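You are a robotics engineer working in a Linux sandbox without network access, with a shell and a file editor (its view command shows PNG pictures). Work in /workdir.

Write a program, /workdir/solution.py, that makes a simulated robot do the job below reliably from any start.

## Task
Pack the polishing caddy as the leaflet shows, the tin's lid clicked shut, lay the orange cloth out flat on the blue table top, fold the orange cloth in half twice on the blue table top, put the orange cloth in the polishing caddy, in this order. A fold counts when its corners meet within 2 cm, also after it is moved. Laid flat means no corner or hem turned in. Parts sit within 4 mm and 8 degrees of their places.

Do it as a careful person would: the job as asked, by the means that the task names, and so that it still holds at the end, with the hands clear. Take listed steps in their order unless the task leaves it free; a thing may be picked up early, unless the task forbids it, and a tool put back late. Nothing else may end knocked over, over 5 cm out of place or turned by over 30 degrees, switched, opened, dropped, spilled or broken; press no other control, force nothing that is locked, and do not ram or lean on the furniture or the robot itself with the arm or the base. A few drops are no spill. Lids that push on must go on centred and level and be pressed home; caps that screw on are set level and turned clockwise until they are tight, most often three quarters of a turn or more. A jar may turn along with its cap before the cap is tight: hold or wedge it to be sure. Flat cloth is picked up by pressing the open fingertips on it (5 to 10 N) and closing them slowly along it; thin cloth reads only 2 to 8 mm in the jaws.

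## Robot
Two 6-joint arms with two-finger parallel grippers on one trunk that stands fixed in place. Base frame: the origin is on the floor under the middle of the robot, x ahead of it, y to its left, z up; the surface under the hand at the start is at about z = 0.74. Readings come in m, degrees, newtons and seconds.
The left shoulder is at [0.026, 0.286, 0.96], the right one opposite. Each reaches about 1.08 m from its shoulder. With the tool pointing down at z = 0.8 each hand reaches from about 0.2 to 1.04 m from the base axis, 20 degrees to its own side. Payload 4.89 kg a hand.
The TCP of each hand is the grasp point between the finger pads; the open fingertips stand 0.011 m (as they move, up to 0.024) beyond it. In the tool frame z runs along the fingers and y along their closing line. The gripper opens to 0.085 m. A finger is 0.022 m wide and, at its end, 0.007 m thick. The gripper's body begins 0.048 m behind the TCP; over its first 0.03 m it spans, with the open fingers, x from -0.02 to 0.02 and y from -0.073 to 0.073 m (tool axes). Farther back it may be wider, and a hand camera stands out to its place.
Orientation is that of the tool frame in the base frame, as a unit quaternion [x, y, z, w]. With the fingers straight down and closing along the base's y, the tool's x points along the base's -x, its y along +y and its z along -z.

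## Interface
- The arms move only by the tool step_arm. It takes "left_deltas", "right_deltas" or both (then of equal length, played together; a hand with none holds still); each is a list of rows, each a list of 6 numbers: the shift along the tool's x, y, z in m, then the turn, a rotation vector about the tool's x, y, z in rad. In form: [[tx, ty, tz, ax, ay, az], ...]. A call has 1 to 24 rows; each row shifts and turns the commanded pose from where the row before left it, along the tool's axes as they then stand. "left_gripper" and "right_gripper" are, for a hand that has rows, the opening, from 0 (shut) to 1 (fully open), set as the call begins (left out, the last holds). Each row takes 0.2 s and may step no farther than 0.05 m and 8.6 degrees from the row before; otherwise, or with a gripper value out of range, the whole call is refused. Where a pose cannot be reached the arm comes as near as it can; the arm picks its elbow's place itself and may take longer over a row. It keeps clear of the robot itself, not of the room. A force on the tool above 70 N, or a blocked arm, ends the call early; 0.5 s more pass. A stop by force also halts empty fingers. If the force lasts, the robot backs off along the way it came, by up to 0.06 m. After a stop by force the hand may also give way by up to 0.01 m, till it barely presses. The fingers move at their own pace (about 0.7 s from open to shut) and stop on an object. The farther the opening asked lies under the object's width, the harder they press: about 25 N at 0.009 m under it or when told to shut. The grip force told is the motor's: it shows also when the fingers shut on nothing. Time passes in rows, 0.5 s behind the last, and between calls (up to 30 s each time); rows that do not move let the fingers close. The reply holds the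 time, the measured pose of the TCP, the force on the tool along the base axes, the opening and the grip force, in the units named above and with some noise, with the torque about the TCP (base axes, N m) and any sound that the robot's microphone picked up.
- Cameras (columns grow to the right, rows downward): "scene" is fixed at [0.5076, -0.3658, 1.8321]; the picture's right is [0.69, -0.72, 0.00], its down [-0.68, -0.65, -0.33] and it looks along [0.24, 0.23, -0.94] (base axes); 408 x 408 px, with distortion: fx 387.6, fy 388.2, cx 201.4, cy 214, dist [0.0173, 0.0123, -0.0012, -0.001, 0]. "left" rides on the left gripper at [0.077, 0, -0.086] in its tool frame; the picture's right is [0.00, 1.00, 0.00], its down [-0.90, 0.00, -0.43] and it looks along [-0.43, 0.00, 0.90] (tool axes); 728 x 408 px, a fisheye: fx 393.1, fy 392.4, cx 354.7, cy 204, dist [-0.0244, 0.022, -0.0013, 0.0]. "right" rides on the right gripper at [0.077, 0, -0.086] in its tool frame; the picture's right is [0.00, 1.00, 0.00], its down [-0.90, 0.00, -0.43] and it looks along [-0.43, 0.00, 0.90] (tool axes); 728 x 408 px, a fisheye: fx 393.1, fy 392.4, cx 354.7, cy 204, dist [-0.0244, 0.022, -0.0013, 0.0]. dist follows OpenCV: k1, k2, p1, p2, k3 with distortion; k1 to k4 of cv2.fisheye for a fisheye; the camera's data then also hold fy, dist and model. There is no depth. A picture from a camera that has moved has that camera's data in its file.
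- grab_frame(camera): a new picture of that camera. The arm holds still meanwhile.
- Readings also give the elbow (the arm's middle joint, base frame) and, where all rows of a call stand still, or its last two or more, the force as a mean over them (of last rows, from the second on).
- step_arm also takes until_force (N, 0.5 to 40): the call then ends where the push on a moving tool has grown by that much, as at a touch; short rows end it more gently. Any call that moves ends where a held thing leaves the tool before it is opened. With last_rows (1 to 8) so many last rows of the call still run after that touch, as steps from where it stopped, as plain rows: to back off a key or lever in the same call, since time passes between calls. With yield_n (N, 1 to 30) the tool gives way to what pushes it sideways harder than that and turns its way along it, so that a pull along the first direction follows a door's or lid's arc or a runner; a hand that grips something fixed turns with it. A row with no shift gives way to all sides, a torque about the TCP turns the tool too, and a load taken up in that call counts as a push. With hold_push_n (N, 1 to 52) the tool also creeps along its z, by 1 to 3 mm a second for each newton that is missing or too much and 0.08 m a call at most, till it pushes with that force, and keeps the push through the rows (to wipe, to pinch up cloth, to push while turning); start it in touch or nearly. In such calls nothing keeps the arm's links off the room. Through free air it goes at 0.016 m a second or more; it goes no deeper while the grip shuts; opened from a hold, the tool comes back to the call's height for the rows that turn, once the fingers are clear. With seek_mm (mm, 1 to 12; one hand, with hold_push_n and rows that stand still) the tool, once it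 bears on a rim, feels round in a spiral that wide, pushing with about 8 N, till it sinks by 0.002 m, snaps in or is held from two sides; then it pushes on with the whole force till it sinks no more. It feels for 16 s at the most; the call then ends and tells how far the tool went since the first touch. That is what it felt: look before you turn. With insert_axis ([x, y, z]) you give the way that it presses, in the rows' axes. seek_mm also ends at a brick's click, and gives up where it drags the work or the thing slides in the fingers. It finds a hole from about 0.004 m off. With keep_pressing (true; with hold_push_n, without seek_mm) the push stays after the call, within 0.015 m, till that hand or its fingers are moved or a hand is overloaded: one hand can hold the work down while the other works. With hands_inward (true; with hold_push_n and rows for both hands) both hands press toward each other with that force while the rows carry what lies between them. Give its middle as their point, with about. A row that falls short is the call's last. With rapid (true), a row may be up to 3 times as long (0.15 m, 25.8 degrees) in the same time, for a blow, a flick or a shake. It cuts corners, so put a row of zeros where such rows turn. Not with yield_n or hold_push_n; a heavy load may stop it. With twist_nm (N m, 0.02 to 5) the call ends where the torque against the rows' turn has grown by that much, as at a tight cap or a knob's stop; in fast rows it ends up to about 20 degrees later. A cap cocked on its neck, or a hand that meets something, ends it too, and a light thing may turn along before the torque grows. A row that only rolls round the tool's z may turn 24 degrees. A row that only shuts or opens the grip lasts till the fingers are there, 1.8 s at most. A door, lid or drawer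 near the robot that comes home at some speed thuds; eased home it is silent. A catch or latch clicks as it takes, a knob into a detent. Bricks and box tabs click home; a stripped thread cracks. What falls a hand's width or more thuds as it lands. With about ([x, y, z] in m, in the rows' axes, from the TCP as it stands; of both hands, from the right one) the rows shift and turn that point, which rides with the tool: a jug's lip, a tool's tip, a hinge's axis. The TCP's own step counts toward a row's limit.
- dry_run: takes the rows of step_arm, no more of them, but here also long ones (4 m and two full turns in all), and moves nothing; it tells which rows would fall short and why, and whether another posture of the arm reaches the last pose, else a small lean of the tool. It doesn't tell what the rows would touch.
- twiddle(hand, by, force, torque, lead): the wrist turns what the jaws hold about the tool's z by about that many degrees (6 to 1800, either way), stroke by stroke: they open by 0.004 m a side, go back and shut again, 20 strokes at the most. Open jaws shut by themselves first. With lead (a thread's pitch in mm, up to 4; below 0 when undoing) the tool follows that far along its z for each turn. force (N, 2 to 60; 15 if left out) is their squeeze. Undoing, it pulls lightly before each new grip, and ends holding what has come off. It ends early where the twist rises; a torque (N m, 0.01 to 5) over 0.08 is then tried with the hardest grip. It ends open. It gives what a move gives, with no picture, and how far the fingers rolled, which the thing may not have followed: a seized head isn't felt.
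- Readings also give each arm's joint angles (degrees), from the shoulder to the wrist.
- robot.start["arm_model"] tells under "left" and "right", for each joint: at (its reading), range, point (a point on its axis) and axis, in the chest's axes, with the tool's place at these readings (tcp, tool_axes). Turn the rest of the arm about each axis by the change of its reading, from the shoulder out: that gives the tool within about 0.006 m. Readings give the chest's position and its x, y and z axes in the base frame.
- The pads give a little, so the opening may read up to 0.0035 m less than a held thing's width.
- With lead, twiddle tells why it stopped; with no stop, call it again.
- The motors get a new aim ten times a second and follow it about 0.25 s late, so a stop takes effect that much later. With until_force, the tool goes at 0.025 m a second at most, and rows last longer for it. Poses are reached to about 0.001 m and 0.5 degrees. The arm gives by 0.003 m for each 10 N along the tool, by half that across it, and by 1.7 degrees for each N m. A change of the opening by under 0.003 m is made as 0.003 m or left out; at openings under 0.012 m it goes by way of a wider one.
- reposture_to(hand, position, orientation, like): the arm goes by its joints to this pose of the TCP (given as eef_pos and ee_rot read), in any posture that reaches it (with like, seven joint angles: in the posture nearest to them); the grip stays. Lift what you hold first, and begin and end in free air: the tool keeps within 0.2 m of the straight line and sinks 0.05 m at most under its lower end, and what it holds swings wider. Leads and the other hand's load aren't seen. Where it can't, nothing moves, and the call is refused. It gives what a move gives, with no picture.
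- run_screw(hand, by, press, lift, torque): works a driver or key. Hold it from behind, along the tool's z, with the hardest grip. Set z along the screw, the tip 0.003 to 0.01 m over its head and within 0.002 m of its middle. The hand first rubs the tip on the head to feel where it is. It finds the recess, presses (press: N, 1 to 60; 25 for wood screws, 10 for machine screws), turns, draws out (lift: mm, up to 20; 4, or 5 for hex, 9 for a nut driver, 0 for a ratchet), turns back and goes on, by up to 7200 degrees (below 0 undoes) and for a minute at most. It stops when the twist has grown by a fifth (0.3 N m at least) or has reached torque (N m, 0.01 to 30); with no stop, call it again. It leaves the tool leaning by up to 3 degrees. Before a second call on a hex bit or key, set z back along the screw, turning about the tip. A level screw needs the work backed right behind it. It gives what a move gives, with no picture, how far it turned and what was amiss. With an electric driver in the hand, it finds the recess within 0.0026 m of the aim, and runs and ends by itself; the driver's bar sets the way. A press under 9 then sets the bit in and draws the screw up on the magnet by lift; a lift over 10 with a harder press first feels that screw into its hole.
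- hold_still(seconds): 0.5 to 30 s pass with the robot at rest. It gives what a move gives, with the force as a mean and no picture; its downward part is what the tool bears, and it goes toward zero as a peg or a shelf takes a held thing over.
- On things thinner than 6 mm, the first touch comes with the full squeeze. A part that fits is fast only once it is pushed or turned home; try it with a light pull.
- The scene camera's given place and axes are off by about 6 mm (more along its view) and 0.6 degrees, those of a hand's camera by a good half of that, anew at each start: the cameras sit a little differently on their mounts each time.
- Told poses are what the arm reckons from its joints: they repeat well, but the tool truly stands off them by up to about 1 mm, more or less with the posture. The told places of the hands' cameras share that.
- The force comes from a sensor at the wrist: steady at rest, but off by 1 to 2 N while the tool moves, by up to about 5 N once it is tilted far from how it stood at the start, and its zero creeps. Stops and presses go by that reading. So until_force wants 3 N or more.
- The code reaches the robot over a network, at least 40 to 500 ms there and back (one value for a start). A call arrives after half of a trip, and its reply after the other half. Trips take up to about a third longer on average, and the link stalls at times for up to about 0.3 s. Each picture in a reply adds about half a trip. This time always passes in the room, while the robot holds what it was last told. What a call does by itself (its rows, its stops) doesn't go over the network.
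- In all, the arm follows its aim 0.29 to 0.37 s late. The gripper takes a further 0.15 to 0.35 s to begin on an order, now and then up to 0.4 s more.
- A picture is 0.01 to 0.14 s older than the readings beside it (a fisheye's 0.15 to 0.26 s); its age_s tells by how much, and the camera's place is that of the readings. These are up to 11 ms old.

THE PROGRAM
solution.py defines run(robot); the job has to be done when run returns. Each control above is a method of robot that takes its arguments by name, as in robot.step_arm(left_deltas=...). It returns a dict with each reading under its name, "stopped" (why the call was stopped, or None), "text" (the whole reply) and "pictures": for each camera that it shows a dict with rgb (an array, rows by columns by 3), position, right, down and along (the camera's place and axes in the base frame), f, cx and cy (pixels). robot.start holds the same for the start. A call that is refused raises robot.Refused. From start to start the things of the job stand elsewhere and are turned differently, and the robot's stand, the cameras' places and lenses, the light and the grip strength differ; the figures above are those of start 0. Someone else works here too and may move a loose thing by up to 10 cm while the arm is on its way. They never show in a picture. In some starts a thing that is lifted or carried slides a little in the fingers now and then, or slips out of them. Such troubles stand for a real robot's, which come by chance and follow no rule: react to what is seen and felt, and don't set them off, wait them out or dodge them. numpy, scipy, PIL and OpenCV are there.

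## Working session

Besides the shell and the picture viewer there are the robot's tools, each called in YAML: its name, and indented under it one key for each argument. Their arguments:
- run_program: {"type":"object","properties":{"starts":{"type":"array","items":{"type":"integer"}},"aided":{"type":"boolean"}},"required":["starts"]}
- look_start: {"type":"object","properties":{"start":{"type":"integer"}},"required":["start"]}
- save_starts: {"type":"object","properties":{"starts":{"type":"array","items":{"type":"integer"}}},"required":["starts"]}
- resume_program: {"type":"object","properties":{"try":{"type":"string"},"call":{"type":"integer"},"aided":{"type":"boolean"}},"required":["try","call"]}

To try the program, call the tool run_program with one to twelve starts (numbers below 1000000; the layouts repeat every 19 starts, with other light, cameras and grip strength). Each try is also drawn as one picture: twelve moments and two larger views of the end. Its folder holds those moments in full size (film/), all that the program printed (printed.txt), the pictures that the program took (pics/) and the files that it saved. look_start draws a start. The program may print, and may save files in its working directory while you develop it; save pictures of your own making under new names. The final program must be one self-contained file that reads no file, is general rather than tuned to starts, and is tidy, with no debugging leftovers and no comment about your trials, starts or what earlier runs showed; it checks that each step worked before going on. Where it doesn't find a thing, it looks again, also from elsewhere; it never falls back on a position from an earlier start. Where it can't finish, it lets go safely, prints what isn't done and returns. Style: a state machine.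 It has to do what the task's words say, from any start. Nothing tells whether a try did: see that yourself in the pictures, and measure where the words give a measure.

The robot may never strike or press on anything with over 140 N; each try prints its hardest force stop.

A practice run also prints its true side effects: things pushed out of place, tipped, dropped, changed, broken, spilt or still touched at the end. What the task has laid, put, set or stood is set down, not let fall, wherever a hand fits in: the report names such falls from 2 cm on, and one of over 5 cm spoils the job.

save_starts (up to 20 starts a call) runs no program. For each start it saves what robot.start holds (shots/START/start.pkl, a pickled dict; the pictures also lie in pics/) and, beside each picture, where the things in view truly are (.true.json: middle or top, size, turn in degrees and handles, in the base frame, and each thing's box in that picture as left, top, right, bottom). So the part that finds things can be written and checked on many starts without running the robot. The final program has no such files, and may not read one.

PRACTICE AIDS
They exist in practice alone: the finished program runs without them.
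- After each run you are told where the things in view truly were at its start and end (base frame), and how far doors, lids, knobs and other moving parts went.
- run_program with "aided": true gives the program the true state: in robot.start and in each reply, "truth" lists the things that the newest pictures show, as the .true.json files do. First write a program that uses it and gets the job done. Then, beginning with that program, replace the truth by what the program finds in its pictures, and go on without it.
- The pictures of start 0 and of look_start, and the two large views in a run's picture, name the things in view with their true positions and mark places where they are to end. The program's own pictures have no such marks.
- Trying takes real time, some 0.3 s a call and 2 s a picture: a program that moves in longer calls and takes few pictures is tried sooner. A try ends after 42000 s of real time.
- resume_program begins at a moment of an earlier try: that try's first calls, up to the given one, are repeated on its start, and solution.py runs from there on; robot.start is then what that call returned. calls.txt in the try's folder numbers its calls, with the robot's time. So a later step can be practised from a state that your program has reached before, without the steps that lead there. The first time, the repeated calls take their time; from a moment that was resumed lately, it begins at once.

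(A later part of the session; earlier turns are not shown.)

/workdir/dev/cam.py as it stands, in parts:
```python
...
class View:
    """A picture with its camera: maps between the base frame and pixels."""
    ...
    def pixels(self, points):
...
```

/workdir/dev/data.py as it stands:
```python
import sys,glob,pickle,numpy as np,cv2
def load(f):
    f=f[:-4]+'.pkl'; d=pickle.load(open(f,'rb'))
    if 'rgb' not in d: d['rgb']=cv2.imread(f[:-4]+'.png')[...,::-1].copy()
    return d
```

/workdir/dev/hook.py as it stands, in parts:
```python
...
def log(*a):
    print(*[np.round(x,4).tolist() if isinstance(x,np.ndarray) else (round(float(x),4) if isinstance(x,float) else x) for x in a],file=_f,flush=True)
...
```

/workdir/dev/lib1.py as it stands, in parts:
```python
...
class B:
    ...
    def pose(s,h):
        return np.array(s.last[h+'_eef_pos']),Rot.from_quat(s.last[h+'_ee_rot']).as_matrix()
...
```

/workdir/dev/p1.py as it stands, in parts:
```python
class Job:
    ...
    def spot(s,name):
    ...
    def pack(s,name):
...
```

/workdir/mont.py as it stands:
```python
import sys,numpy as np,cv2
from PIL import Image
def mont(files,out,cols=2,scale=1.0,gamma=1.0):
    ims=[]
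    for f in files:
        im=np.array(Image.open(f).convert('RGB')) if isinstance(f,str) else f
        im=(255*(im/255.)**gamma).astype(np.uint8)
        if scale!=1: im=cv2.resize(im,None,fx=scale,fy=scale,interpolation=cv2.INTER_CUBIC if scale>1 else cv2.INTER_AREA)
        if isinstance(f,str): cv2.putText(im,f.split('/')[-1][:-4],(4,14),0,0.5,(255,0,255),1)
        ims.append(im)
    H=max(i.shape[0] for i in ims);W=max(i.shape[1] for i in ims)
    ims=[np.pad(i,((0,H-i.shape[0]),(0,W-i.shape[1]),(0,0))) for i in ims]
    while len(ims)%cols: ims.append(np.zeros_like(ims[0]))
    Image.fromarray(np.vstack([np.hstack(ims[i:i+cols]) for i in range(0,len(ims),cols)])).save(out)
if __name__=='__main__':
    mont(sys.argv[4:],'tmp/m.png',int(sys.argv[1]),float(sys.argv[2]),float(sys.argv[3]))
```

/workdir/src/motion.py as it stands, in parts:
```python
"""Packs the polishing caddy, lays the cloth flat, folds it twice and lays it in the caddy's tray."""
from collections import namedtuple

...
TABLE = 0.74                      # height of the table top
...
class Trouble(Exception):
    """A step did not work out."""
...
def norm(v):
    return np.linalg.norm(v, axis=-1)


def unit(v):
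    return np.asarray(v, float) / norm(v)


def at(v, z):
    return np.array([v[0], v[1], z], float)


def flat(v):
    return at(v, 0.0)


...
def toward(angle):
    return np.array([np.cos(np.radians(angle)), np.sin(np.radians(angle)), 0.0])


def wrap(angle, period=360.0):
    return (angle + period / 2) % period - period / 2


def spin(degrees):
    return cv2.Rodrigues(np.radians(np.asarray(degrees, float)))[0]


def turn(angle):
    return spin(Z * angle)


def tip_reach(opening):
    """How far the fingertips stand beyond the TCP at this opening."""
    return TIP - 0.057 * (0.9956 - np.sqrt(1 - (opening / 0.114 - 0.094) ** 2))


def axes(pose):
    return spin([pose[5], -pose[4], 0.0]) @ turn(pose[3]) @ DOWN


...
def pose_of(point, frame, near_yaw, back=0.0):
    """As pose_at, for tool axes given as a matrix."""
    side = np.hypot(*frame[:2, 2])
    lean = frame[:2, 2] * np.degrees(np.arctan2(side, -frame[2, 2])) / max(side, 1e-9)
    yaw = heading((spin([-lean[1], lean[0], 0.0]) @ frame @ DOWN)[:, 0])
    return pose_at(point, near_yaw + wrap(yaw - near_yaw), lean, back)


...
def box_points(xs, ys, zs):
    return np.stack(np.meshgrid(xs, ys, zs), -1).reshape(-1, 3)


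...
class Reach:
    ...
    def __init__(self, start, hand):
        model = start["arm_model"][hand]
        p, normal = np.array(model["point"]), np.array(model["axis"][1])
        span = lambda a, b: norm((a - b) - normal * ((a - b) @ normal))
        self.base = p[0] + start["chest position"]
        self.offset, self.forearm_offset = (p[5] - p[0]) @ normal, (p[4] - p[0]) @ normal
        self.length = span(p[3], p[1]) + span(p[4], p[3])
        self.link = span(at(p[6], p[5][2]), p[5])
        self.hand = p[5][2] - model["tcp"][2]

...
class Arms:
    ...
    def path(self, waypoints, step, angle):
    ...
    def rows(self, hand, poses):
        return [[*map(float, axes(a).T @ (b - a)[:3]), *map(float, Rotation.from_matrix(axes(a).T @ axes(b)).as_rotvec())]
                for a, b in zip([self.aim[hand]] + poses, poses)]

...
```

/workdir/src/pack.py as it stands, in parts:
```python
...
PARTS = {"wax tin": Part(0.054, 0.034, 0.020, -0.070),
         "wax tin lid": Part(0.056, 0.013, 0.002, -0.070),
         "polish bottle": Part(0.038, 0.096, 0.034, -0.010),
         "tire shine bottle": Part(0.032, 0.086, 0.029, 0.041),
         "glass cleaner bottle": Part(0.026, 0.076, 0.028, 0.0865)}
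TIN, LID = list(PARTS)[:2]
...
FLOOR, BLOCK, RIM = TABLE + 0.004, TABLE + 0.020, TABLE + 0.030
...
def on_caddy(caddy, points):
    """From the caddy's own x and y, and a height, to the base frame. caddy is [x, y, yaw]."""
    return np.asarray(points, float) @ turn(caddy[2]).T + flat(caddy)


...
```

View /workdir/tmp/m.png

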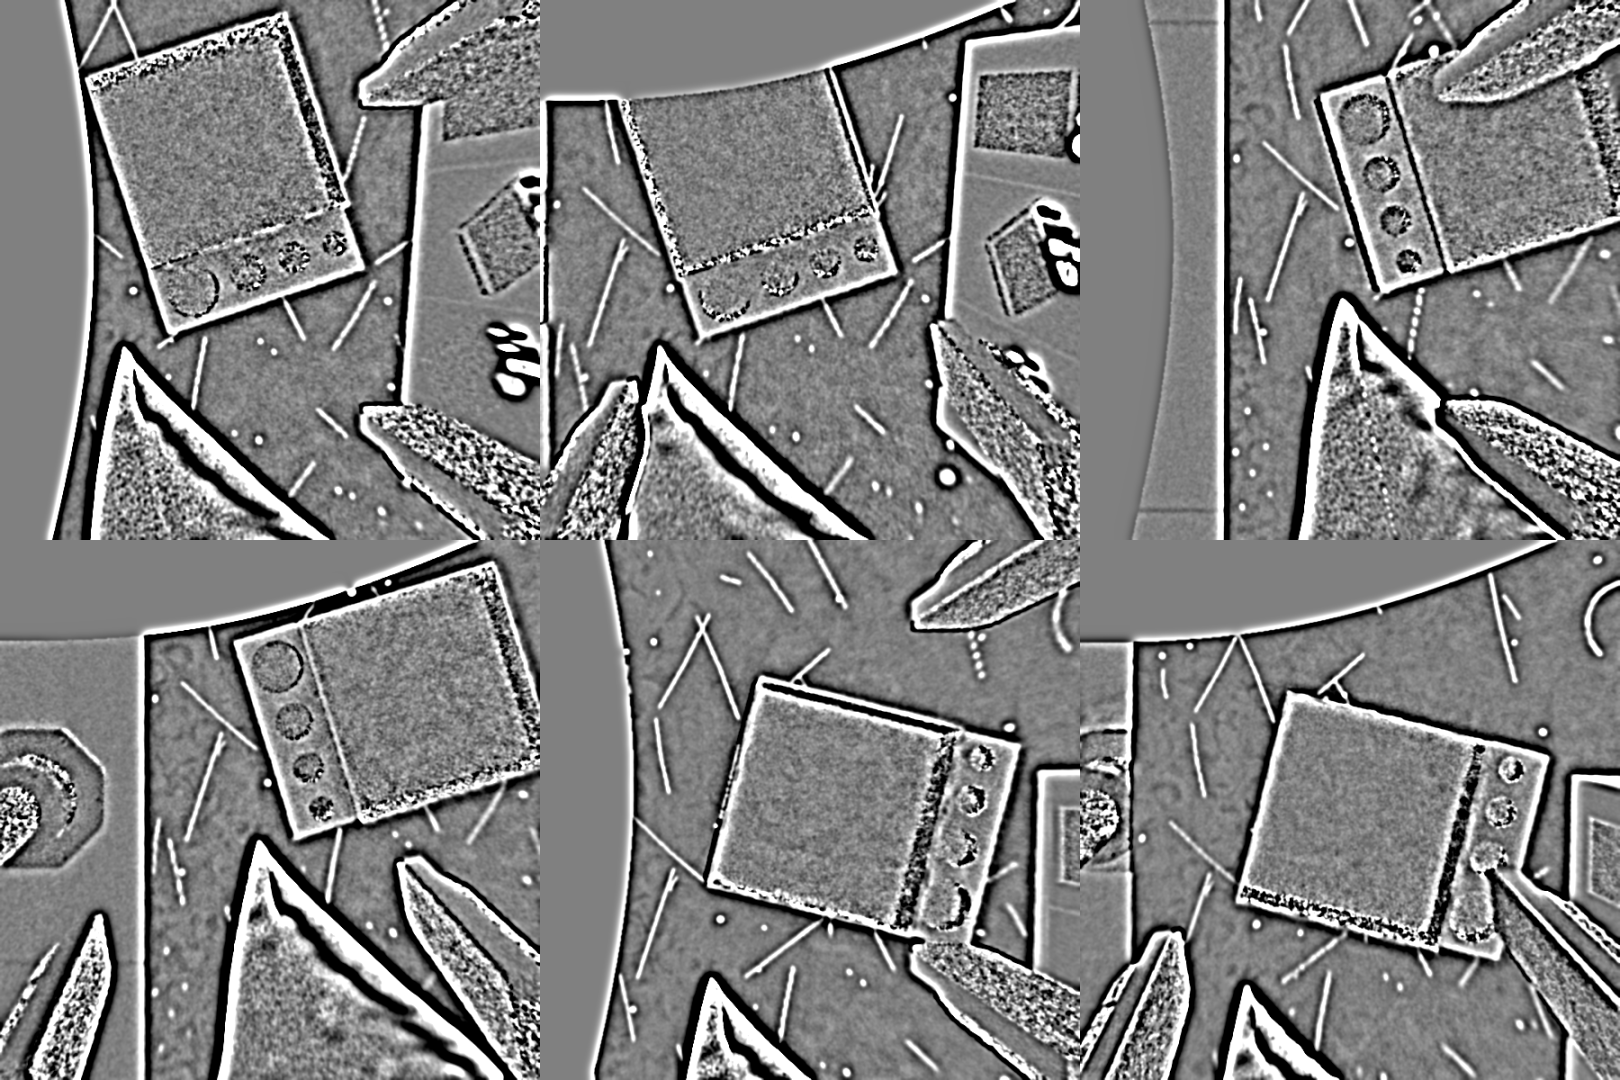

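```bash
cd /workdir; cat > tmp/c2.py <<'E'
import sys,glob,pickle; sys.path[:0]=['.','dev']
from data import load
exec(open('src/motion.py').read()+open('src/pack.py').read()); from cam import View
from collections import defaultdict
np.set_printoptions(suppress=True,precision=2,linewidth=200)
S=defaultdict(list)
F=sorted(glob.glob('runs/017_start*/p*_[lrs].png')+glob.glob('runs/021_start*/p0[0-4]*_[lr].png')+glob.glob('runs/021_start*/p*_[ft][ow][li][ds]*_l.png'))
for f in F:
    d=load(f); v=View(d); T=d['truth']; hsv=cv2.cvtColor(v.rgb.astype(np.float32)/255,cv2.COLOR_RGB2HSV); cam='s' if f[-5]=='s' else 'h'
    def add(k,P,sel=None):
        p=v.pixels(np.atleast_2d(P)); ok=(p[:,0]>4)&(p[:,0]<v.rgb.shape[1]-4)&(p[:,1]>4)&(p[:,1]<(250 if cam=='h' else 400))
        if not ok.any(): return
        q=hsv[p[ok,1].round().astype(int),p[ok,0].round().astype(int)]
        if k=='polish bottle': q[:,0]=wrap(q[:,0])
        if sel is not None: q=q[sel(q)]
        if len(q)>=max(1,ok.sum()//3): S[k,cam].append(np.percentile(q,[10,50,90],axis=0))
    for n,part in PARTS.items():
        if n not in T or T[n].get('tilt',0)>10: continue
        c=np.array(T[n]['centre']); u=unit(flat(v.origin-c)); top=c+Z*part.height/2
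        if n in(TIN,LID):
            if n==TIN and LID in d['all'] and norm(np.array(d['all'][LID]['centre'])-c)<0.12: continue
            add(n,[top+toward(a)*r for a in range(0,360,30) for r in(.005,.012)],lambda q:(q[:,0]<70)&(q[:,2]>.3))
        else:
            H={'p':0,'t':270,'g':180}[n[0]]
            add(n,[c+Z*z*part.height+turn(a)@u*part.width/2*.9 for a in(-40,-20,0,20,40) for z in(-.3,-.2,-.1,0,.1,.2)],lambda q:(abs(wrap(q[:,0]-H))<22)&(q[:,1]>.3))
            add('cap',[top+toward(a)*.002 for a in range(0,360,60)],lambda q:q[:,2]>.5)
    if 'orange cloth' in T:
        O=np.array(T['orange cloth']['corners']); c=O.mean(0); add('cloth',[at(c+(o-c)*t,.745) for o in O for t in np.linspace(0,.6,8)],lambda q:(q[:,0]<70)&(q[:,1]>.2))
    t=d['all']['blue table top_top']['top']; add('table',box_points(t[0]+np.arange(-.38,.2,.03),t[1]+np.arange(-.6,.6,.03),[TABLE]),lambda q:(abs(q[:,0]-215)<35)&(q[:,1]>.1)&(q[:,2]>.25))
    add('floor',box_points(t[0]+np.arange(-.48,-.42,.01),t[1]+np.arange(-.6,.6,.03),[TABLE]),lambda q:q[:,2]>.35)
    if 'polishing caddy' in T:
        K=T['polishing caddy']; k=[*K['centre'][:2],K['yaw']]; add('caddy',on_caddy(k,box_points(np.arange(-.08,.08,.02),np.arange(-.11,.05,.02),[FLOOR])),lambda q:q[:,2]<.55)
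for k,a in sorted(S.items()):
    a=np.array(a); print(k,len(a),*['| %s lo %s med %s hi %s'%(c,np.percentile(a[:,0,i],[1,5]),np.percentile(a[:,1,i],[1,50,99]),np.percentile(a[:,2,i],[95,99])) for i,c in enumerate('HSV')])
E
python3 tmp/c2.py
```

```text
('caddy', 'h') 176 | H lo [0. 0.] med [  9.82 220.96 303.75] hi [340.25 345.  ] | S lo [0.   0.02] med [0.02 0.07 0.19] hi [0.21 0.34] | V lo [0.11 0.15] med [0.16 0.24 0.45] hi [0.41 0.48]
('caddy', 's') 21 | H lo [0. 0.] med [ 15. 216. 270.] hi [300. 324.] | S lo [0.01 0.02] med [0.04 0.08 0.19] hi [0.22 0.24] | V lo [0.07 0.09] med [0.18 0.21 0.32] hi [0.38 0.43]
('cap', 'h') 222 | H lo [0. 0.] med [  0.    90.   265.27] hi [300. 330.] | S lo [0. 0.] med [0.   0.02 0.17] hi [0.08 0.24] | V lo [0.68 0.78] med [0.72 0.95 1.  ] hi [1. 1.]
('cap', 's') 55 | H lo [0. 0.] med [  0.   194.78 357.87] hi [350.53 358.18] | S lo [0. 0.] med [0.   0.04 0.59] hi [0.57 0.64] | V lo [0.53 0.55] med [0.53 0.92 1.  ] hi [1. 1.]
('cloth', 'h') 219 | H lo [25.55 27.28] med [26.33 32.31 42.85] hi [37.97 45.96] | S lo [0.28 0.42] med [0.44 0.77 0.83] hi [0.85 0.87] | V lo [0.66 0.68] med [0.69 0.87 1.  ] hi [1. 1.]
('cloth', 's') 21 | H lo [28.36 28.71] med [29.46 31.69 33.82] hi [34.52 34.78] | S lo [0.41 0.43] med [0.59 0.78 0.84] hi [0.86 0.86] | V lo [0.64 0.66] med [0.66 0.86 0.95] hi [0.97 0.97]
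('floor', 'h') 185 | H lo [0. 0.] med [ 20.   120.   300.96] hi [281.6  338.13] | S lo [0. 0.] med [0.   0.03 0.1 ] hi [0.12 0.19] | V lo [0.38 0.41] med [0.57 0.73 0.98] hi [0.93 1.  ]
('floor', 's') 18 | H lo [1.27 6.37] med [ 23.21  80.   179.74] hi [218.75 235.75] | S lo [0. 0.] med [0.02 0.04 0.11] hi [0.64 0.66] | V lo [0.36 0.37] med [0.45 0.65 0.76] hi [1. 1.]
('glass cleaner bottle', 'h') 112 | H lo [171.55 177.62] med [178.26 183.78 191.5 ] hi [194.41 197.4 ] | S lo [0.31 0.35] med [0.54 0.84 0.92] hi [0.95 0.98] | V lo [0.04 0.09] med [0.11 0.39 0.6 ] hi [0.66 0.72]
('glass cleaner bottle', 's') 17 | H lo [173.46 176.12] med [176.92 184.57 188.63] hi [197.9  198.48] | S lo [0.32 0.33] med [0.49 0.74 0.85] hi [0.95 0.99] | V lo [0.05 0.06] med [0.17 0.36 0.48] hi [0.6  0.64]
('polish bottle', 'h') 127 | H lo [-9.86 -6.48] med [-4.74 -1.42  5.62] hi [ 8.32 12.1 ] | S lo [0.33 0.38] med [0.57 0.81 0.96] hi [0.98 1.  ] | V lo [0.04 0.17] med [0.12 0.58 0.81] hi [0.88 0.91]
('polish bottle', 's') 17 | H lo [-18.87 -16.94] med [-15.27  -0.7    1.97] hi [4.24 4.26] | S lo [0.34 0.36] med [0.47 0.76 0.89] hi [0.97 0.98] | V lo [0.09 0.12] med [0.32 0.53 0.74] hi [0.89 0.91]
('table', 'h') 375 | H lo [201.99 203.75] med [205.32 212.2  217.38] hi [219.67 224.39] | S lo [0.12 0.15] med [0.2  0.28 0.36] hi [0.38 0.39] | V lo [0.29 0.4 ] med [0.55 0.69 0.95] hi [0.89 1.  ]
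('table', 's') 21 | H lo [201.02 206.4 ] med [208.83 211.64 214.47] hi [216.52 217.02] | S lo [0.16 0.17] med [0.21 0.29 0.36] hi [0.4  0.41] | V lo [0.47 0.48] med [0.54 0.69 0.75] hi [0.83 0.83]
('tire shine bottle', 'h') 122 | H lo [253.49 254.73] med [256.86 264.23 281.97] hi [280.92 287.99] | S lo [0.35 0.38] med [0.57 0.71 0.84] hi [0.88 0.91] | V lo [0.04 0.09] med [0.14 0.43 0.65] hi [0.73 0.77]
('tire shine bottle', 's') 17 | H lo [253.42 254.92] med [257.81 264.48 274.94] hi [282.67 284.74] | S lo [0.32 0.34] med [0.54 0.68 0.79] hi [0.89 0.9 ] | V lo [0.08 0.11] med [0.22 0.36 0.53] hi [0.62 0.65]
('wax tin', 'h') 73 | H lo [ 7.73 44.68] med [ 9.96 51.6  60.23] hi [60.76 61.43] | S lo [0.08 0.15] med [0.12 0.37 0.71] hi [0.57 0.73] | V lo [0.51 0.78] med [0.59 0.96 1.  ] hi [1. 1.]
('wax tin', 's') 12 | H lo [ 3.96 19.8 ] med [ 5.11 49.03 60.84] hi [59.48 64.7 ] | S lo [0.01 0.05] med [0.02 0.34 0.43] hi [0.43 0.43] | V lo [0.55 0.57] med [0.75 0.94 1.  ] hi [1. 1.]
('wax tin lid', 'h') 108 | H lo [45.23 48.94] med [48.33 53.74 62.19] hi [60.45 62.94] | S lo [0.33 0.5 ] med [0.34 0.82 0.88] hi [0.88 0.89] | V lo [0.75 0.8 ] med [0.78 0.95 1.  ] hi [1. 1.]
('wax tin lid', 's') 19 | H lo [0.4  1.47] med [ 5.53 53.11 58.84] hi [66.33 67.27] | S lo [0.18 0.2 ] med [0.38 0.8  0.85] hi [0.87 0.89] | V lo [0.45 0.48] med [0.68 0.95 1.  ] hi [1. 1.]
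```

```bash
cd /workdir; cat > src/vision.py <<'E'


# ---------------------------------------------------------------- pictures

# hue from, hue to, least and most saturation, least and most value
COLOURS = {"table": (198, 230, 0.11, 0.46, 0.27, 1), "cloth": (16, 47, 0.24, 1, 0.3, 1), "yellow": (41, 68, 0.11, 1, 0.25, 1),
           "red": (-18, 13, 0.42, 1, 0.08, 1), "purple": (248, 295, 0.38, 1, 0.08, 1), "teal": (165, 197, 0.42, 1, 0.08, 1),
           "white": (0, 360, 0, 0.12, 0.6, 1), "dark": (0, 360, 0, 0.6, 0, 0.27), "grey": (0, 360, 0, 0.2, 0, 0.48)}


def remap(image, pixels):
    pixels = np.asarray(pixels, np.float32)
    return cv2.remap(image, pixels[..., 0], pixels[..., 1], cv2.INTER_LINEAR)


def blur(image, width):
    return cv2.GaussianBlur(image, (0, 0), width)


def grow(mask, by):
    """Widens a mask by so many cells, or narrows it for a negative number."""
    disc = cv2.getStructuringElement(cv2.MORPH_ELLIPSE, (2 * abs(by) + 1,) * 2)
    return (cv2.dilate if by > 0 else cv2.erode)(mask.astype(np.uint8), disc) > 0


def blobs(mask, least=1):
    """The connected parts of a mask, largest first."""
    _, labels, stats, _ = cv2.connectedComponentsWithStats(mask.astype(np.uint8))
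    order = 1 + np.argsort(-stats[1:, cv2.CC_STAT_AREA])
    return [labels == k for k in order[:6] if stats[k, cv2.CC_STAT_AREA] >= least]


def filled(shape, pixels):
    """The mask of the convex hull of some pixels."""
    hull = cv2.convexHull(np.round(pixels).astype(np.int32))
    return cv2.fillConvexPoly(np.zeros(shape[:2], np.uint8), hull, 1) > 0


def cells(mask):
    return np.argwhere(mask)[:, ::-1]


def ground(x0, x1, y0, y1, size, z=TABLE):
    """A level grid of points; x runs along its rows."""
    x, y = np.meshgrid(np.arange(x0, x1, size), np.arange(y0, y1, size))
    return np.stack([x, y, np.full_like(x, z)], -1)


class View:
    """A picture from a hand's fisheye camera: maps between the base frame and its pixels."""

    def __init__(self, picture, pose, opening, mount):
        self.picture, self.rgb = picture, np.asarray(picture["rgb"], np.float32) / 255
        self.focal, self.centre = np.array([picture["f"], picture["fy"]]), np.array([picture["cx"], picture["cy"]])
        self.hsv, self.masks = cv2.cvtColor(blur(self.rgb, 0.6), cv2.COLOR_RGB2HSV), {}
        self.remount(mount)
        self.clear = np.pad(np.ones(np.subtract(self.rgb.shape[:2], 4), bool), 2)
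        half, tip = opening / 2, tip_reach(opening)
        pad = box_points([-0.012, 0.012], [half - 0.001, half + 0.010], [tip + 0.001, tip - 0.038])
        knuckle = np.vstack([box_points([-0.012, 0.015], [half + 0.002, half + 0.018], [tip - 0.016]),
                             box_points([-0.02, 0.021], [half - 0.004, half + 0.029], [tip - 0.040]),
                             box_points([-0.02, 0.021], [0.004, half / 2 + 0.05], [tip - 0.08])])
        for piece in (pad, knuckle):
            for side in ([1, 1, 1], [1, -1, 1]):
                self.clear &= ~grow(filled(self.rgb.shape, self.pixels(pose[:3] + (piece * side) @ axes(pose).T)), 4)

    def remount(self, mount):
        """Places the camera: mount is its shift and turn from where it is said to be, in its own axes."""
        told = Rotation.from_matrix(np.column_stack([self.picture[k] for k in ("right", "down", "along")])).as_matrix()
        self.origin = self.picture["position"] + told @ mount[:3]
        self.axes = told @ spin(mount[3:])

    def bend(self, angle):
        return angle * np.polyval([*self.picture["dist"][3::-1], 1.0], angle ** 2)

    def pixels(self, points):
        p = (points - self.origin) @ self.axes
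        side = np.hypot(p[..., 0], p[..., 1]) + 1e-12
        return self.centre + self.focal * p[..., :2] * (self.bend(np.minimum(np.arctan2(side, p[..., 2]), 1.5)) / side)[..., None]

    def on_plane(self, pixels, z=TABLE):
        q = (pixels - self.centre) / self.focal
        angle = bent = norm(q)[..., None] + 1e-12
        for _ in range(6):
            angle = angle + bent - self.bend(angle)
        ray = np.concatenate([q * np.sin(angle) / bent, np.cos(angle)], -1) @ self.axes.T
        return self.origin + ray * (z - self.origin[2]) / np.minimum(ray[..., 2:], -1e-6)

    def mask(self, colour):
        """1 where the picture has this colour and 0 elsewhere; "shade" instead grows with darkness."""
        if colour not in self.masks:
            hue, saturation, value = np.moveaxis(self.hsv, -1, 0)
            if colour == "shade":
                found = -3 * np.log(value + 0.04)
            elif colour == "black":
                found = np.maximum(self.mask("dark"), self.mask("grey"))
            else:
                h0, h1, s0, s1, v0, v1 = COLOURS[colour]
                found = ((hue - h0) % 360 <= h1 - h0) & (s0 <= saturation) & (saturation <= s1 + 1e-4) & (v0 <= value) & (value <= v1 + 1e-4)
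            self.masks[colour] = found.astype(np.float32)
        return self.masks[colour]

    def sample(self, image, points):
        return remap(np.asarray(image, np.float32), self.pixels(points))

    def sees(self, points):
        return self.sample(self.clear, points) > 0.99


def survey_map(views, colour, grid):
    """For each point of the grid, the share of the views seeing it in which it has this colour; nan if unseen."""
    seen = np.array([view.sees(grid) for view in views])
    votes = np.array([view.sample(view.mask(colour), grid) for view in views])
    return np.where(seen.any(0), (seen * votes).sum(0) / np.maximum(seen.sum(0), 1), np.nan)


def scratches(view, grid):
    """The marks on the bare table top, as seen straight from above."""
    bare = grow(grow(view.sample(view.mask("table"), grid) > 0.5, 4), -12) & grow(view.sees(grid), -8)
    tint = view.sample(np.log((view.rgb[..., 0] + 0.02) / (view.rgb[..., 2] + 0.02)), grid)
    return np.clip(blur(tint, 1.0) - blur(tint, 3.5), -0.03, 0.06) * blur(bare.astype(np.float32), 1.5)


def matches(first, second, search, half=16):
    """Patches found in both maps: their cell in each, and a weight that knows a line from a spot."""
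    for row in range(half + search, first.shape[0] - half - search, 20):
        for col in range(half + search, first.shape[1] - half - search, 20):
            patch = first[row - half:row + half + 1, col - half:col + half + 1]
            if (patch[4:-4, 4:-4] > 0.012).sum() < 8:
                continue
            wide = half + search
            score = cv2.matchTemplate(second[row - wide:row + wide + 1, col - wide:col + wide + 1], patch, cv2.TM_CCORR_NORMED)
            r, c = np.unravel_index(np.argmax(score), score.shape)
            if score[r, c] < 0.75 or not (0 < r < 2 * search and 0 < c < 2 * search):
                continue
            s = score[r - 1:r + 2, c - 1:c + 2].astype(float)
            mixed = (s[0, 2] + s[2, 0] - s[0, 0] - s[2, 2]) / 4
            curve = np.array([[2 * s[1, 1] - s[1, 0] - s[1, 2], mixed], [mixed, 2 * s[1, 1] - s[0, 1] - s[2, 1]]])
            sharp, ways = np.linalg.eigh(curve)
            weight = np.sqrt(np.clip(sharp / max(sharp[1], 1e-9) - 0.12, 0, 1))[:, None] * ways.T
            fine = np.linalg.solve(curve + 0.01 * np.eye(2), [(s[1, 2] - s[1, 0]) / 2, (s[2, 1] - s[0, 1]) / 2])
            yield np.array([col, row]), np.array([col + c - search, row + r - search]) + np.clip(fine, -1, 1), weight


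def calibrate(views):
    """Finds how a camera really sits on its hand, so that its pictures of the table's marks agree."""
    middle, size, mount = np.mean([view.origin for view in views], 0), 0.001, np.zeros(6)
    grid = ground(middle[0] - 0.3, middle[0] + 0.3, middle[1] - 0.35, middle[1] + 0.35, size)
    spread = np.repeat([0.003, 0.3], 3)
    for search in (14, 3):
        maps, pairs = [scratches(view, grid) for view in views], []
        for i, j in combinations(range(len(views)), 2):
            found = list(matches(maps[i], maps[j], search))
            if found:
                *places, weights = map(np.array, zip(*found))
                pairs.append((weights, [(views[k], views[k].pixels(grid[0, 0] + np.pad(p, ((0, 0), (0, 1))) * size))
                                        for k, p in zip((i, j), places)]))
        if sum(len(weights) for weights, _ in pairs) < 25:
            raise Trouble("too few marks on the table to set up a camera")

        def misfit(scaled):
            for view in views:
                view.remount(scaled * spread)
            gaps = [weights @ (a.on_plane(p) - b.on_plane(q))[:, :2, None] for weights, ((a, p), (b, q)) in pairs]
            return np.r_[np.concatenate(gaps).ravel() / 0.0005, 0.5 * scaled]

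        best = least_squares(misfit, mount / spread, loss="soft_l1" if search > 3 else "cauchy").x
        mount, left = best * spread, misfit(best)
    return mount, len(left) // 2, np.percentile(abs(left[abs(left) > 0]), [50, 90]) * 0.5
E
sed -i 's/^from collections import namedtuple$/from collections import namedtuple\nfrom itertools import combinations/' src/motion.py
cat > dev/off.py <<'E'
import sys,glob,pickle,time,os; sys.path[:0]=['/workdir','/workdir/dev']
from data import load
from mont import mont
for _f in('motion','pack','vision','finders'):
    if os.path.exists(f'/workdir/src/{_f}.py'): exec(compile(open(f'/workdir/src/{_f}.py').read(),f'/workdir/src/{_f}.py','exec'))
np.set_printoptions(suppress=True,precision=2,linewidth=200)
def view(f,mount=np.zeros(6)):
    d=load(f); h={'l':'left','r':'right'}[f[-5]]; r=d['reading']
    v=View(d,pose_of(r[h+'_eef_pos'],Rotation.from_quat(r[h+'_ee_rot']).as_matrix(),0),r[h+'_width'],mount); v.T=d['truth']; v.all=d['all']; v.name=f; v.pose=pose_of(r[h+'_eef_pos'],Rotation.from_quat(r[h+'_ee_rot']).as_matrix(),0); v.width=r[h+'_width']
    return v
S17=(0,1,2,3,4,5,7,10,11,12,14,17)
M=pickle.load(open('/workdir/tmp/mounts.pkl','rb')) if os.path.exists('/workdir/tmp/mounts.pkl') else {}
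def views(run,s,pat):
    return [view(f,M.get((s,f[-5]),np.zeros(6))) for f in sorted(glob.glob(f'/workdir/runs/{run}_start{s}/{pat}.png')) if f[-5]!='s']
def img(v): return (v.rgb*255).astype(np.uint8).copy()
E
cat > tmp/v1.py <<'E'
exec(open('/workdir/dev/off.py').read()); M={}; N={}
for s in S17:
    for h in 'lr':
        V=views('017',s,f'p0[0-5]*_{h}'); t=time.time()
        try: m,n,r=calibrate(V); N[s,h]=m; print(s,h,m[:3]*1000,m[3:],n,r,round(time.time()-t,1))
        except Trouble as e: print(s,h,e)
pickle.dump(N,open('/workdir/tmp/mounts.pkl','wb'))
E
python3 tmp/v1.py
```

```text
0 l [-8.82  0.08 17.25] [-0.57  1.15 -2.92] 203 [0.11 0.39] 0.8
0 r [-5.22 -0.27  0.9 ] [ 0.11  0.72 -1.05] 181 [0.09 0.31] 0.8
1 l [-1.57 -2.62 16.5 ] [ 0.11  0.5  -0.52] 265 [0.12 0.39] 0.9
1 r [-0.53 -1.08 -3.14] [ 0.17 -0.3   0.39] 138 [0.09 0.26] 0.8
2 l [-0.99 -2.22  5.09] [-0.28 -0.1  -0.06] 274 [0.11 0.34] 0.8
2 r [ 1.06 -1.08 16.39] [ 0.2  -0.01 -0.15] 167 [0.15 0.53] 0.8
3 l [-2.8  -1.68 -4.25] [-0.05  0.49 -1.05] 253 [0.08 0.32] 0.8
3 r [-2.65 -2.48 -1.05] [-0.37 -0.04 -0.05] 162 [0.12 0.31] 0.8
4 l [-1.99 -1.44  3.48] [-0.21  0.63 -0.84] 212 [0.1  0.31] 0.9
4 r [-0.59 -0.53 -6.1 ] [ 0.1  -0.31  0.22] 177 [0.13 0.32] 0.8
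5 l [ 0.42  3.39 -1.92] [ 0.17  0.43 -0.63] 256 [0.1  0.33] 0.8
5 r [-1.35 -1.83 -9.98] [-0.1  -0.03  0.23] 220 [0.1  0.28] 0.7
7 l [ -8.12   1.69 -10.73] [-0.29  0.97 -1.8 ] 222 [0.17 0.49] 0.8
7 r [3.96 2.31 6.21] [-0.12 -0.33  0.7 ] 238 [0.08 0.31] 0.8
10 l [  4.82   1.25 -13.45] [-0.49 -0.71  1.4 ] 239 [0.12 0.44] 0.9
10 r [ -2.29   0.44 -12.03] [-0.07  0.35 -0.18] 322 [0.13 0.36] 0.8
11 l [-0.52  2.35  3.58] [ 0.16  0.31 -0.57] 240 [0.1  0.33] 0.9
11 r [0.04 0.93 9.26] [-0.22  0.33 -0.81] 248 [0.07 0.23] 0.8
12 l [-6.88 -0.11 19.06] [-0.24  1.08 -2.84] 194 [0.18 0.54] 0.8
12 r [-1.22 -3.17 10.7 ] [ 0.35  0.08 -0.16] 173 [0.11 0.39] 0.8
14 l [3.87 1.54 1.75] [-0.2  -0.15  0.4 ] 250 [0.08 0.25] 0.9
14 r [ 0.79  1.15 -7.75] [-0.26 -0.01  0.22] 269 [0.07 0.21] 0.8
17 l [-0.17 -0.24 -0.04] [ 0.08  0.26 -0.45] 259 [0.08 0.25] 0.8
17 r [ 0.9  -2.86 -4.44] [-0.51 -0.01  0.4 ] 239 [0.09 0.26] 0.9
```

```bash
cd /workdir; cat > tmp/v1.py <<'E'
exec(open('/workdir/dev/off.py').read()); M={}; N={}
for s in S17:
    for h in 'lr':
        V=views('017',s,f'p0[0-5]*_{h}'); X_=views('017',s,f'p*_run_{h}')+views('017',s,f'p*_pick_{h}')+views('017',s,f'p*_insert_{h}')[1::3]+views('017',s,f'p*_set_down_{h}')[1::2]
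        if not X_: continue
        out=[]
        for W in (V+X_,V+X_[::2],V+X_[1::2]):
            for v in W: v.remount(np.zeros(6))
            m,n,r=calibrate(W); N.setdefault((s,h),m); out+=[m[:3]*1000,m[3:],'|']
        print(s,h,len(X_),n,r,*out)
pickle.dump(N,open('/workdir/tmp/mounts.pkl','wb'))
E
python3 tmp/v1.py
```

```text
0 l 2 385 [0.27 0.97] [-2.03  1.03 -1.49] [-0.6  -0.1  -0.03] | [-0.96  0.07 -0.77] [-0.73 -0.24 -0.11] | [-2.14  2.46 -1.69] [-0.4  -0.06 -0.21] |
0 r 9 392 [0.14 0.48] [-1.78 -0.7   1.53] [0.07 0.13 0.08] | [-2.13 -0.32  1.47] [0.11 0.2  0.01] | [-1.71 -0.93  1.74] [0.04 0.13 0.1 ] |
1 l 6 544 [0.22 0.62] [-0.04 -2.67  5.18] [-0.02  0.19  0.4 ] | [ 0.01 -2.2   5.24] [0.04 0.21 0.31] | [-0.07 -2.58  5.07] [-0.    0.2   0.38] |
1 r 10 379 [0.13 0.45] [-2.19 -2.42  1.4 ] [-0.01 -0.02 -0.31] | [-2.24 -2.29  1.1 ] [ 0.02 -0.01 -0.3 ] | [-2.25 -2.26  1.63] [ 0.03 -0.   -0.35] |
2 l 2 362 [0.1  0.32] [-2.03 -2.15  2.57] [-0.3   0.06 -0.29] | [-2.02 -2.02  1.93] [-0.29  0.06 -0.27] | [-1.78 -2.03  2.81] [-0.28  0.03 -0.29] |
2 r 9 302 [0.22 0.59] [ 0.06 -1.    9.77] [ 0.12  0.15 -0.22] | [ 0.08 -0.84  9.85] [ 0.15  0.14 -0.23] | [ 0.38 -0.77  9.7 ] [ 0.16  0.1  -0.21] |
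3 l 2 266 [0.12 0.37] [-0.15 -2.01 -5.63] [-0.1   0.04 -0.06] | [-0.08 -2.08 -5.54] [-0.11  0.04 -0.09] | [-0.46 -1.19 -4.66] [ 0.02  0.1  -0.14] |
3 r 10 493 [0.14 0.47] [-3.57 -3.08  1.67] [-0.43  0.1  -0.24] | [-3.6  -2.21  1.63] [-0.32  0.09 -0.03] | [-3.72 -3.15  1.6 ] [-0.43  0.12 -0.28] |
4 l 6 409 [0.14 0.47] [-0.18 -1.83 -0.39] [-0.3   0.32 -0.21] | [-0.33 -1.86 -0.39] [-0.3   0.33 -0.21] | [-0.14 -1.8  -0.35] [-0.3   0.31 -0.22] |
4 r 9 434 [0.16 0.4 ] [-2.22 -1.35 -2.81] [-0.   -0.06 -0.15] | [-2.58 -1.37 -2.31] [ 0.   -0.01 -0.16] | [-2.16 -1.33 -3.12] [ 0.01 -0.07 -0.14] |
5 l 2 301 [0.17 0.48] [2.82 2.57 5.75] [ 0.15 -0.02  0.41] | [3.18 2.45 5.35] [ 0.12 -0.05  0.28] | [2.69 3.1  5.78] [0.22 0.01 0.37] |
5 r 10 430 [0.14 0.48] [-1.76 -2.28 -8.04] [-0.14  0.03  0.05] | [-1.79 -2.05 -7.09] [-0.1   0.04  0.09] | [-2.4  -2.3  -8.52] [-0.15  0.12  0.05] |
7 l 4 455 [0.22 0.71] [-1.67  1.35  0.6 ] [-0.2  -0.08  0.2 ] | [ -1.65   2.9  -10.82] [-0.12 -0.11  0.39] | [-1.31  1.37  0.57] [-0.2  -0.12  0.13] |
7 r 9 310 [0.16 0.63] [1.28 0.72 2.18] [-0.38  0.11  0.03] | [1.72 1.03 2.42] [-0.32  0.04  0.04] | [1.89 0.79 1.29] [-0.38  0.04  0.04] |
10 l 4 557 [0.21 0.69] [ 0.68  1.05 -1.24] [-0.36 -0.01  0.02] | [ 0.35  0.63 -1.19] [-0.42  0.02  0.09] | [ 0.38  0.92 -1.27] [-0.38  0.02  0.04] |
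10 r 10 495 [0.29 0.73] [-0.73 -0.68  2.55] [-0.05  0.1   0.11] | [-0.71 -0.15  2.88] [0.02 0.12 0.07] | [-0.62 -0.6   2.45] [-0.05  0.09  0.11] |
11 l 3 242 [0.14 0.42] [ 1.05  3.11 -3.46] [ 0.18  0.05 -0.18] | [ 1.06  3.39 -3.51] [ 0.22  0.05 -0.21] | [ 0.56  3.17 -3.05] [ 0.19  0.11 -0.16] |
11 r 2 337 [0.1  0.31] [2.06 0.71 7.22] [-0.27 -0.02 -0.17] | [1.82 1.26 6.71] [-0.2   0.02 -0.16] | [1.8  0.63 7.13] [-0.28  0.03 -0.22] |
12 l 2 227 [0.33 0.92] [-0.28  0.18  2.42] [-0.37 -0.14 -0.16] | [0.12 0.9  2.06] [-0.29 -0.2  -0.09] | [-2.04  0.9   4.45] [-0.26  0.1  -0.12] |
12 r 10 317 [0.18 0.7 ] [-0.13 -3.24  6.11] [ 0.29 -0.09  0.22] | [-0.69 -3.42  8.67] [ 0.29 -0.02  0.29] | [-0.12 -2.75  5.65] [ 0.36 -0.1   0.25] |
14 l 1 250 [0.08 0.25] [ 2.87  2.11 -1.71] [-0.16  0.05 -0.15] | [ 2.87  2.11 -1.71] [-0.16  0.05 -0.15] | [3.87 1.54 1.75] [-0.2  -0.15  0.4 ] |
17 l 2 234 [0.09 0.25] [ 0.36 -0.05 -2.46] [ 0.08  0.18 -0.38] | [ 0.46  0.02 -2.32] [ 0.09  0.17 -0.37] | [ 0.02 -0.16 -0.51] [ 0.08  0.23 -0.44] |
17 r 5 480 [0.08 0.25] [ 0.49 -2.64 -4.05] [-0.47  0.08  0.09] | [ 0.47 -2.66 -4.25] [-0.48  0.08  0.1 ] | [ 0.32 -2.67 -3.82] [-0.47  0.1   0.1 ] |
```

```bash
cd /workdir; cat >> src/vision.py <<'E'


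# ---------------------------------------------------------------- fitting shapes to pictures

Piece = namedtuple("Piece", "points colour solid")      # a convex piece of a thing, in the thing's own axes
Fit = namedtuple("Fit", "origin frame share count")     # share: of the outline in sight, what the pictures bear out


def turned_piece(profile, colour, solid=True, middle=(0.0, 0.0, 0.0)):
    """A round piece, from (radius, height) pairs."""
    ring = np.array([toward(a) for a in range(0, 360, 10)])
    return Piece(np.vstack([ring * r + Z * z + middle for r, z in profile]), colour, solid)


def contours(view, pieces, origin, frame):
    """For each piece, points on its outline that nothing of the thing hides, with the way the outline runs there."""
    eye = (view.origin - origin) @ frame
    ahead = unit(np.vstack([piece.points for piece in pieces]).mean(0) - eye)
    across = np.linalg.svd(ahead[None])[2][1:]
    across[1] = np.cross(ahead, across[0])
    drawn = lambda p: (p - eye) @ across.T / np.maximum((p - eye) @ ahead, 0.01)[:, None]
    rims = [piece.points[cv2.convexHull(drawn(piece.points).astype(np.float32), returnPoints=False).ravel()] for piece in pieces]
    for piece, rim in zip(pieces, rims):
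        runs = np.roll(rim, -1, 0) - rim
        ends = np.cumsum(norm(runs))
        marks = np.arange(0.001, ends[-1], max(0.002, ends[-1] / 150))
        k = np.searchsorted(ends, marks)
        points, ways = rim[k] + runs[k] * (1 - (ends[k] - marks) / norm(runs[k]))[:, None], runs[k] / norm(runs[k])[:, None]
        keep = np.ones(len(points), bool)
        for other, hull in zip(pieces, map(drawn, rims)):
            if piece.solid and other.solid and other is not piece:
                inward = (np.roll(hull, -1, 0) - hull)[:, ::-1] * [-1, 1]
                keep &= ((drawn(points)[:, None] - hull) * inward / norm(inward)[:, None]).sum(-1).min(1) < -0.004
        yield piece.colour, points[keep], ways[keep]


def edges(view, colour, pixels, normals, span):
    """How far along each outward normal the colour ends, and whether it clearly does."""
    steps = np.arange(-span - 2, span + 2.1, 0.5)
    line = pixels[:, None] + normals[:, None] * steps[:, None]
    rgb, inside = remap(view.rgb, line), remap(view.mask(colour), line)
    steep, ending = norm(rgb[:, 6:-2] - rgb[:, 2:-6]), np.clip(inside[:, :-8] - inside[:, 8:], 0, 1)
    steps, rows = steps[4:-4], np.arange(len(pixels))
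    best = np.argmax(np.sqrt(steep) * ending * np.exp(-0.5 * (steps / span) ** 2), 1)
    weights = (steep / (steep[rows, best, None] + 1e-6)) ** 4 * (abs(steps - steps[best, None]) <= 1.5) + 1e-9
    hidden = remap(view.clear.astype(np.float32), line[:, len(line[0]) // 2 + np.array([-4, 4])]).min(1) < 0.99
    return weights @ steps / weights.sum(1), (ending[rows, best] > 0.45) & ~hidden, ~hidden


def fit(views, pieces, origin, frame, loose, spans=(10, 5, 3, 2)):
    """Moves a shape till its outlines lie on edges in the pictures.

    loose tells how far it may be off along (m) and about (degrees) its own x, y and z.
    """
    free, loose = np.flatnonzero(loose), np.array(loose, float)
    guess, good, seen = np.zeros(len(free)), 0, 0

    def placed(scaled):
        change = np.zeros(6)
        change[free] = scaled * loose[free]
        return origin + frame @ change[:3], frame @ spin(change[3:])

    def misfit(scaled):
        o, f = placed(scaled)
        return np.concatenate([((view.pixels(o + p @ f.T) - aim) * n).sum(1) for view, p, aim, n in found] + [scaled])

    for span in spans:
        (o, f), found, seen = placed(guess), [], 0
        for view in views:
            for colour, points, ways in contours(view, pieces, o, f):
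                if len(points):
                    pixels = view.pixels(o + points @ f.T)
                    along = view.pixels(o + (points + 1e-4 * ways) @ f.T) - pixels
                    normals = along[:, ::-1] * [1, -1] / (norm(along)[:, None] + 1e-12)
                    offsets, clear, in_sight = edges(view, colour, pixels, normals, span)
                    found.append((view, points[clear], (pixels + normals * offsets[:, None])[clear], normals[clear]))
                    seen += in_sight.sum()
        if sum(len(f[1]) for f in found) < 10:
            return Fit(o, f, 0.0, 0)
        result = least_squares(misfit, guess, loss="cauchy", f_scale=max(0.7, span / 4), xtol=1e-3, ftol=1e-4)
        guess, good = result.x, int((abs(result.fun[:-len(free)]) < 1.3).sum())
    return Fit(*placed(guess), good / max(seen, 1), good)
E
cat >> dev/off.py <<'E'
def draw(v,im,pieces,o,f,col=(255,0,255),k=1):
    for c,p,w in contours(v,pieces,o,f):
        for q in v.pixels(o+p@f.T): cv2.circle(im,tuple(np.round((q+.5)*k-.5).astype(int).tolist()),0 if k<3 else 1,col,-1)
def crop(v,pieces,o,f,k=4,half=55,centre=None):
    im=cv2.resize(img(v),None,fx=k,fy=k,interpolation=cv2.INTER_CUBIC); draw(v,im,pieces,o,f,(0,255,0),k)
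    c=(v.pixels(o+f@np.vstack([p.points for p in pieces]).mean(0))*k).astype(int)+half*k; im=np.pad(im,((half*k,)*2,(half*k,)*2,(0,0)))
    return im[c[1]-half*k:c[1]+half*k,c[0]-half*k:c[0]+half*k]
E
cat > tmp/v2.py <<'E'
exec(open('/workdir/dev/off.py').read())
ims=[]
def shape(n):
    r,H=PARTS[n].width/2,PARTS[n].height
    if n==TIN: return [turned_piece([(r,0),(r,H)],'yellow')]
    if n==LID: return [turned_piece([(r,0),(r,H)],'yellow')]
    return [turned_piece([(r,0),(r,H*.66),(r*.55,H*.8)],'red'),turned_piece([(r*.55,H*.8),(r*.55,H)],'white')]
for n in PARTS:
    C=[]
    for s in(3,5,4):
        for v in views('017',s,'p*_pick_r'):
            if n in v.T:
                c=np.array(v.T[n]['centre']); d=c-v.origin; p=v.pixels(c)
                if v.sees(c[None,None])[0,0] and abs(c[2]-TABLE-PARTS[n].height/2)<.002 and 50<p[0]<680 and p[1]>50: C.append((-norm(d[:2])/norm(d)+norm(d),v,c))
    C.sort(key=lambda c:c[0])
    for _,v,c in C[:2]: ims.append(crop(v,shape(n),at(c,TABLE),np.eye(3),3,65))
mont(ims[::2]+ims[1::2],'tmp/m.png',5)
im=[]; 
E
python3 tmp/v2.py
```

```text
(no output)
```

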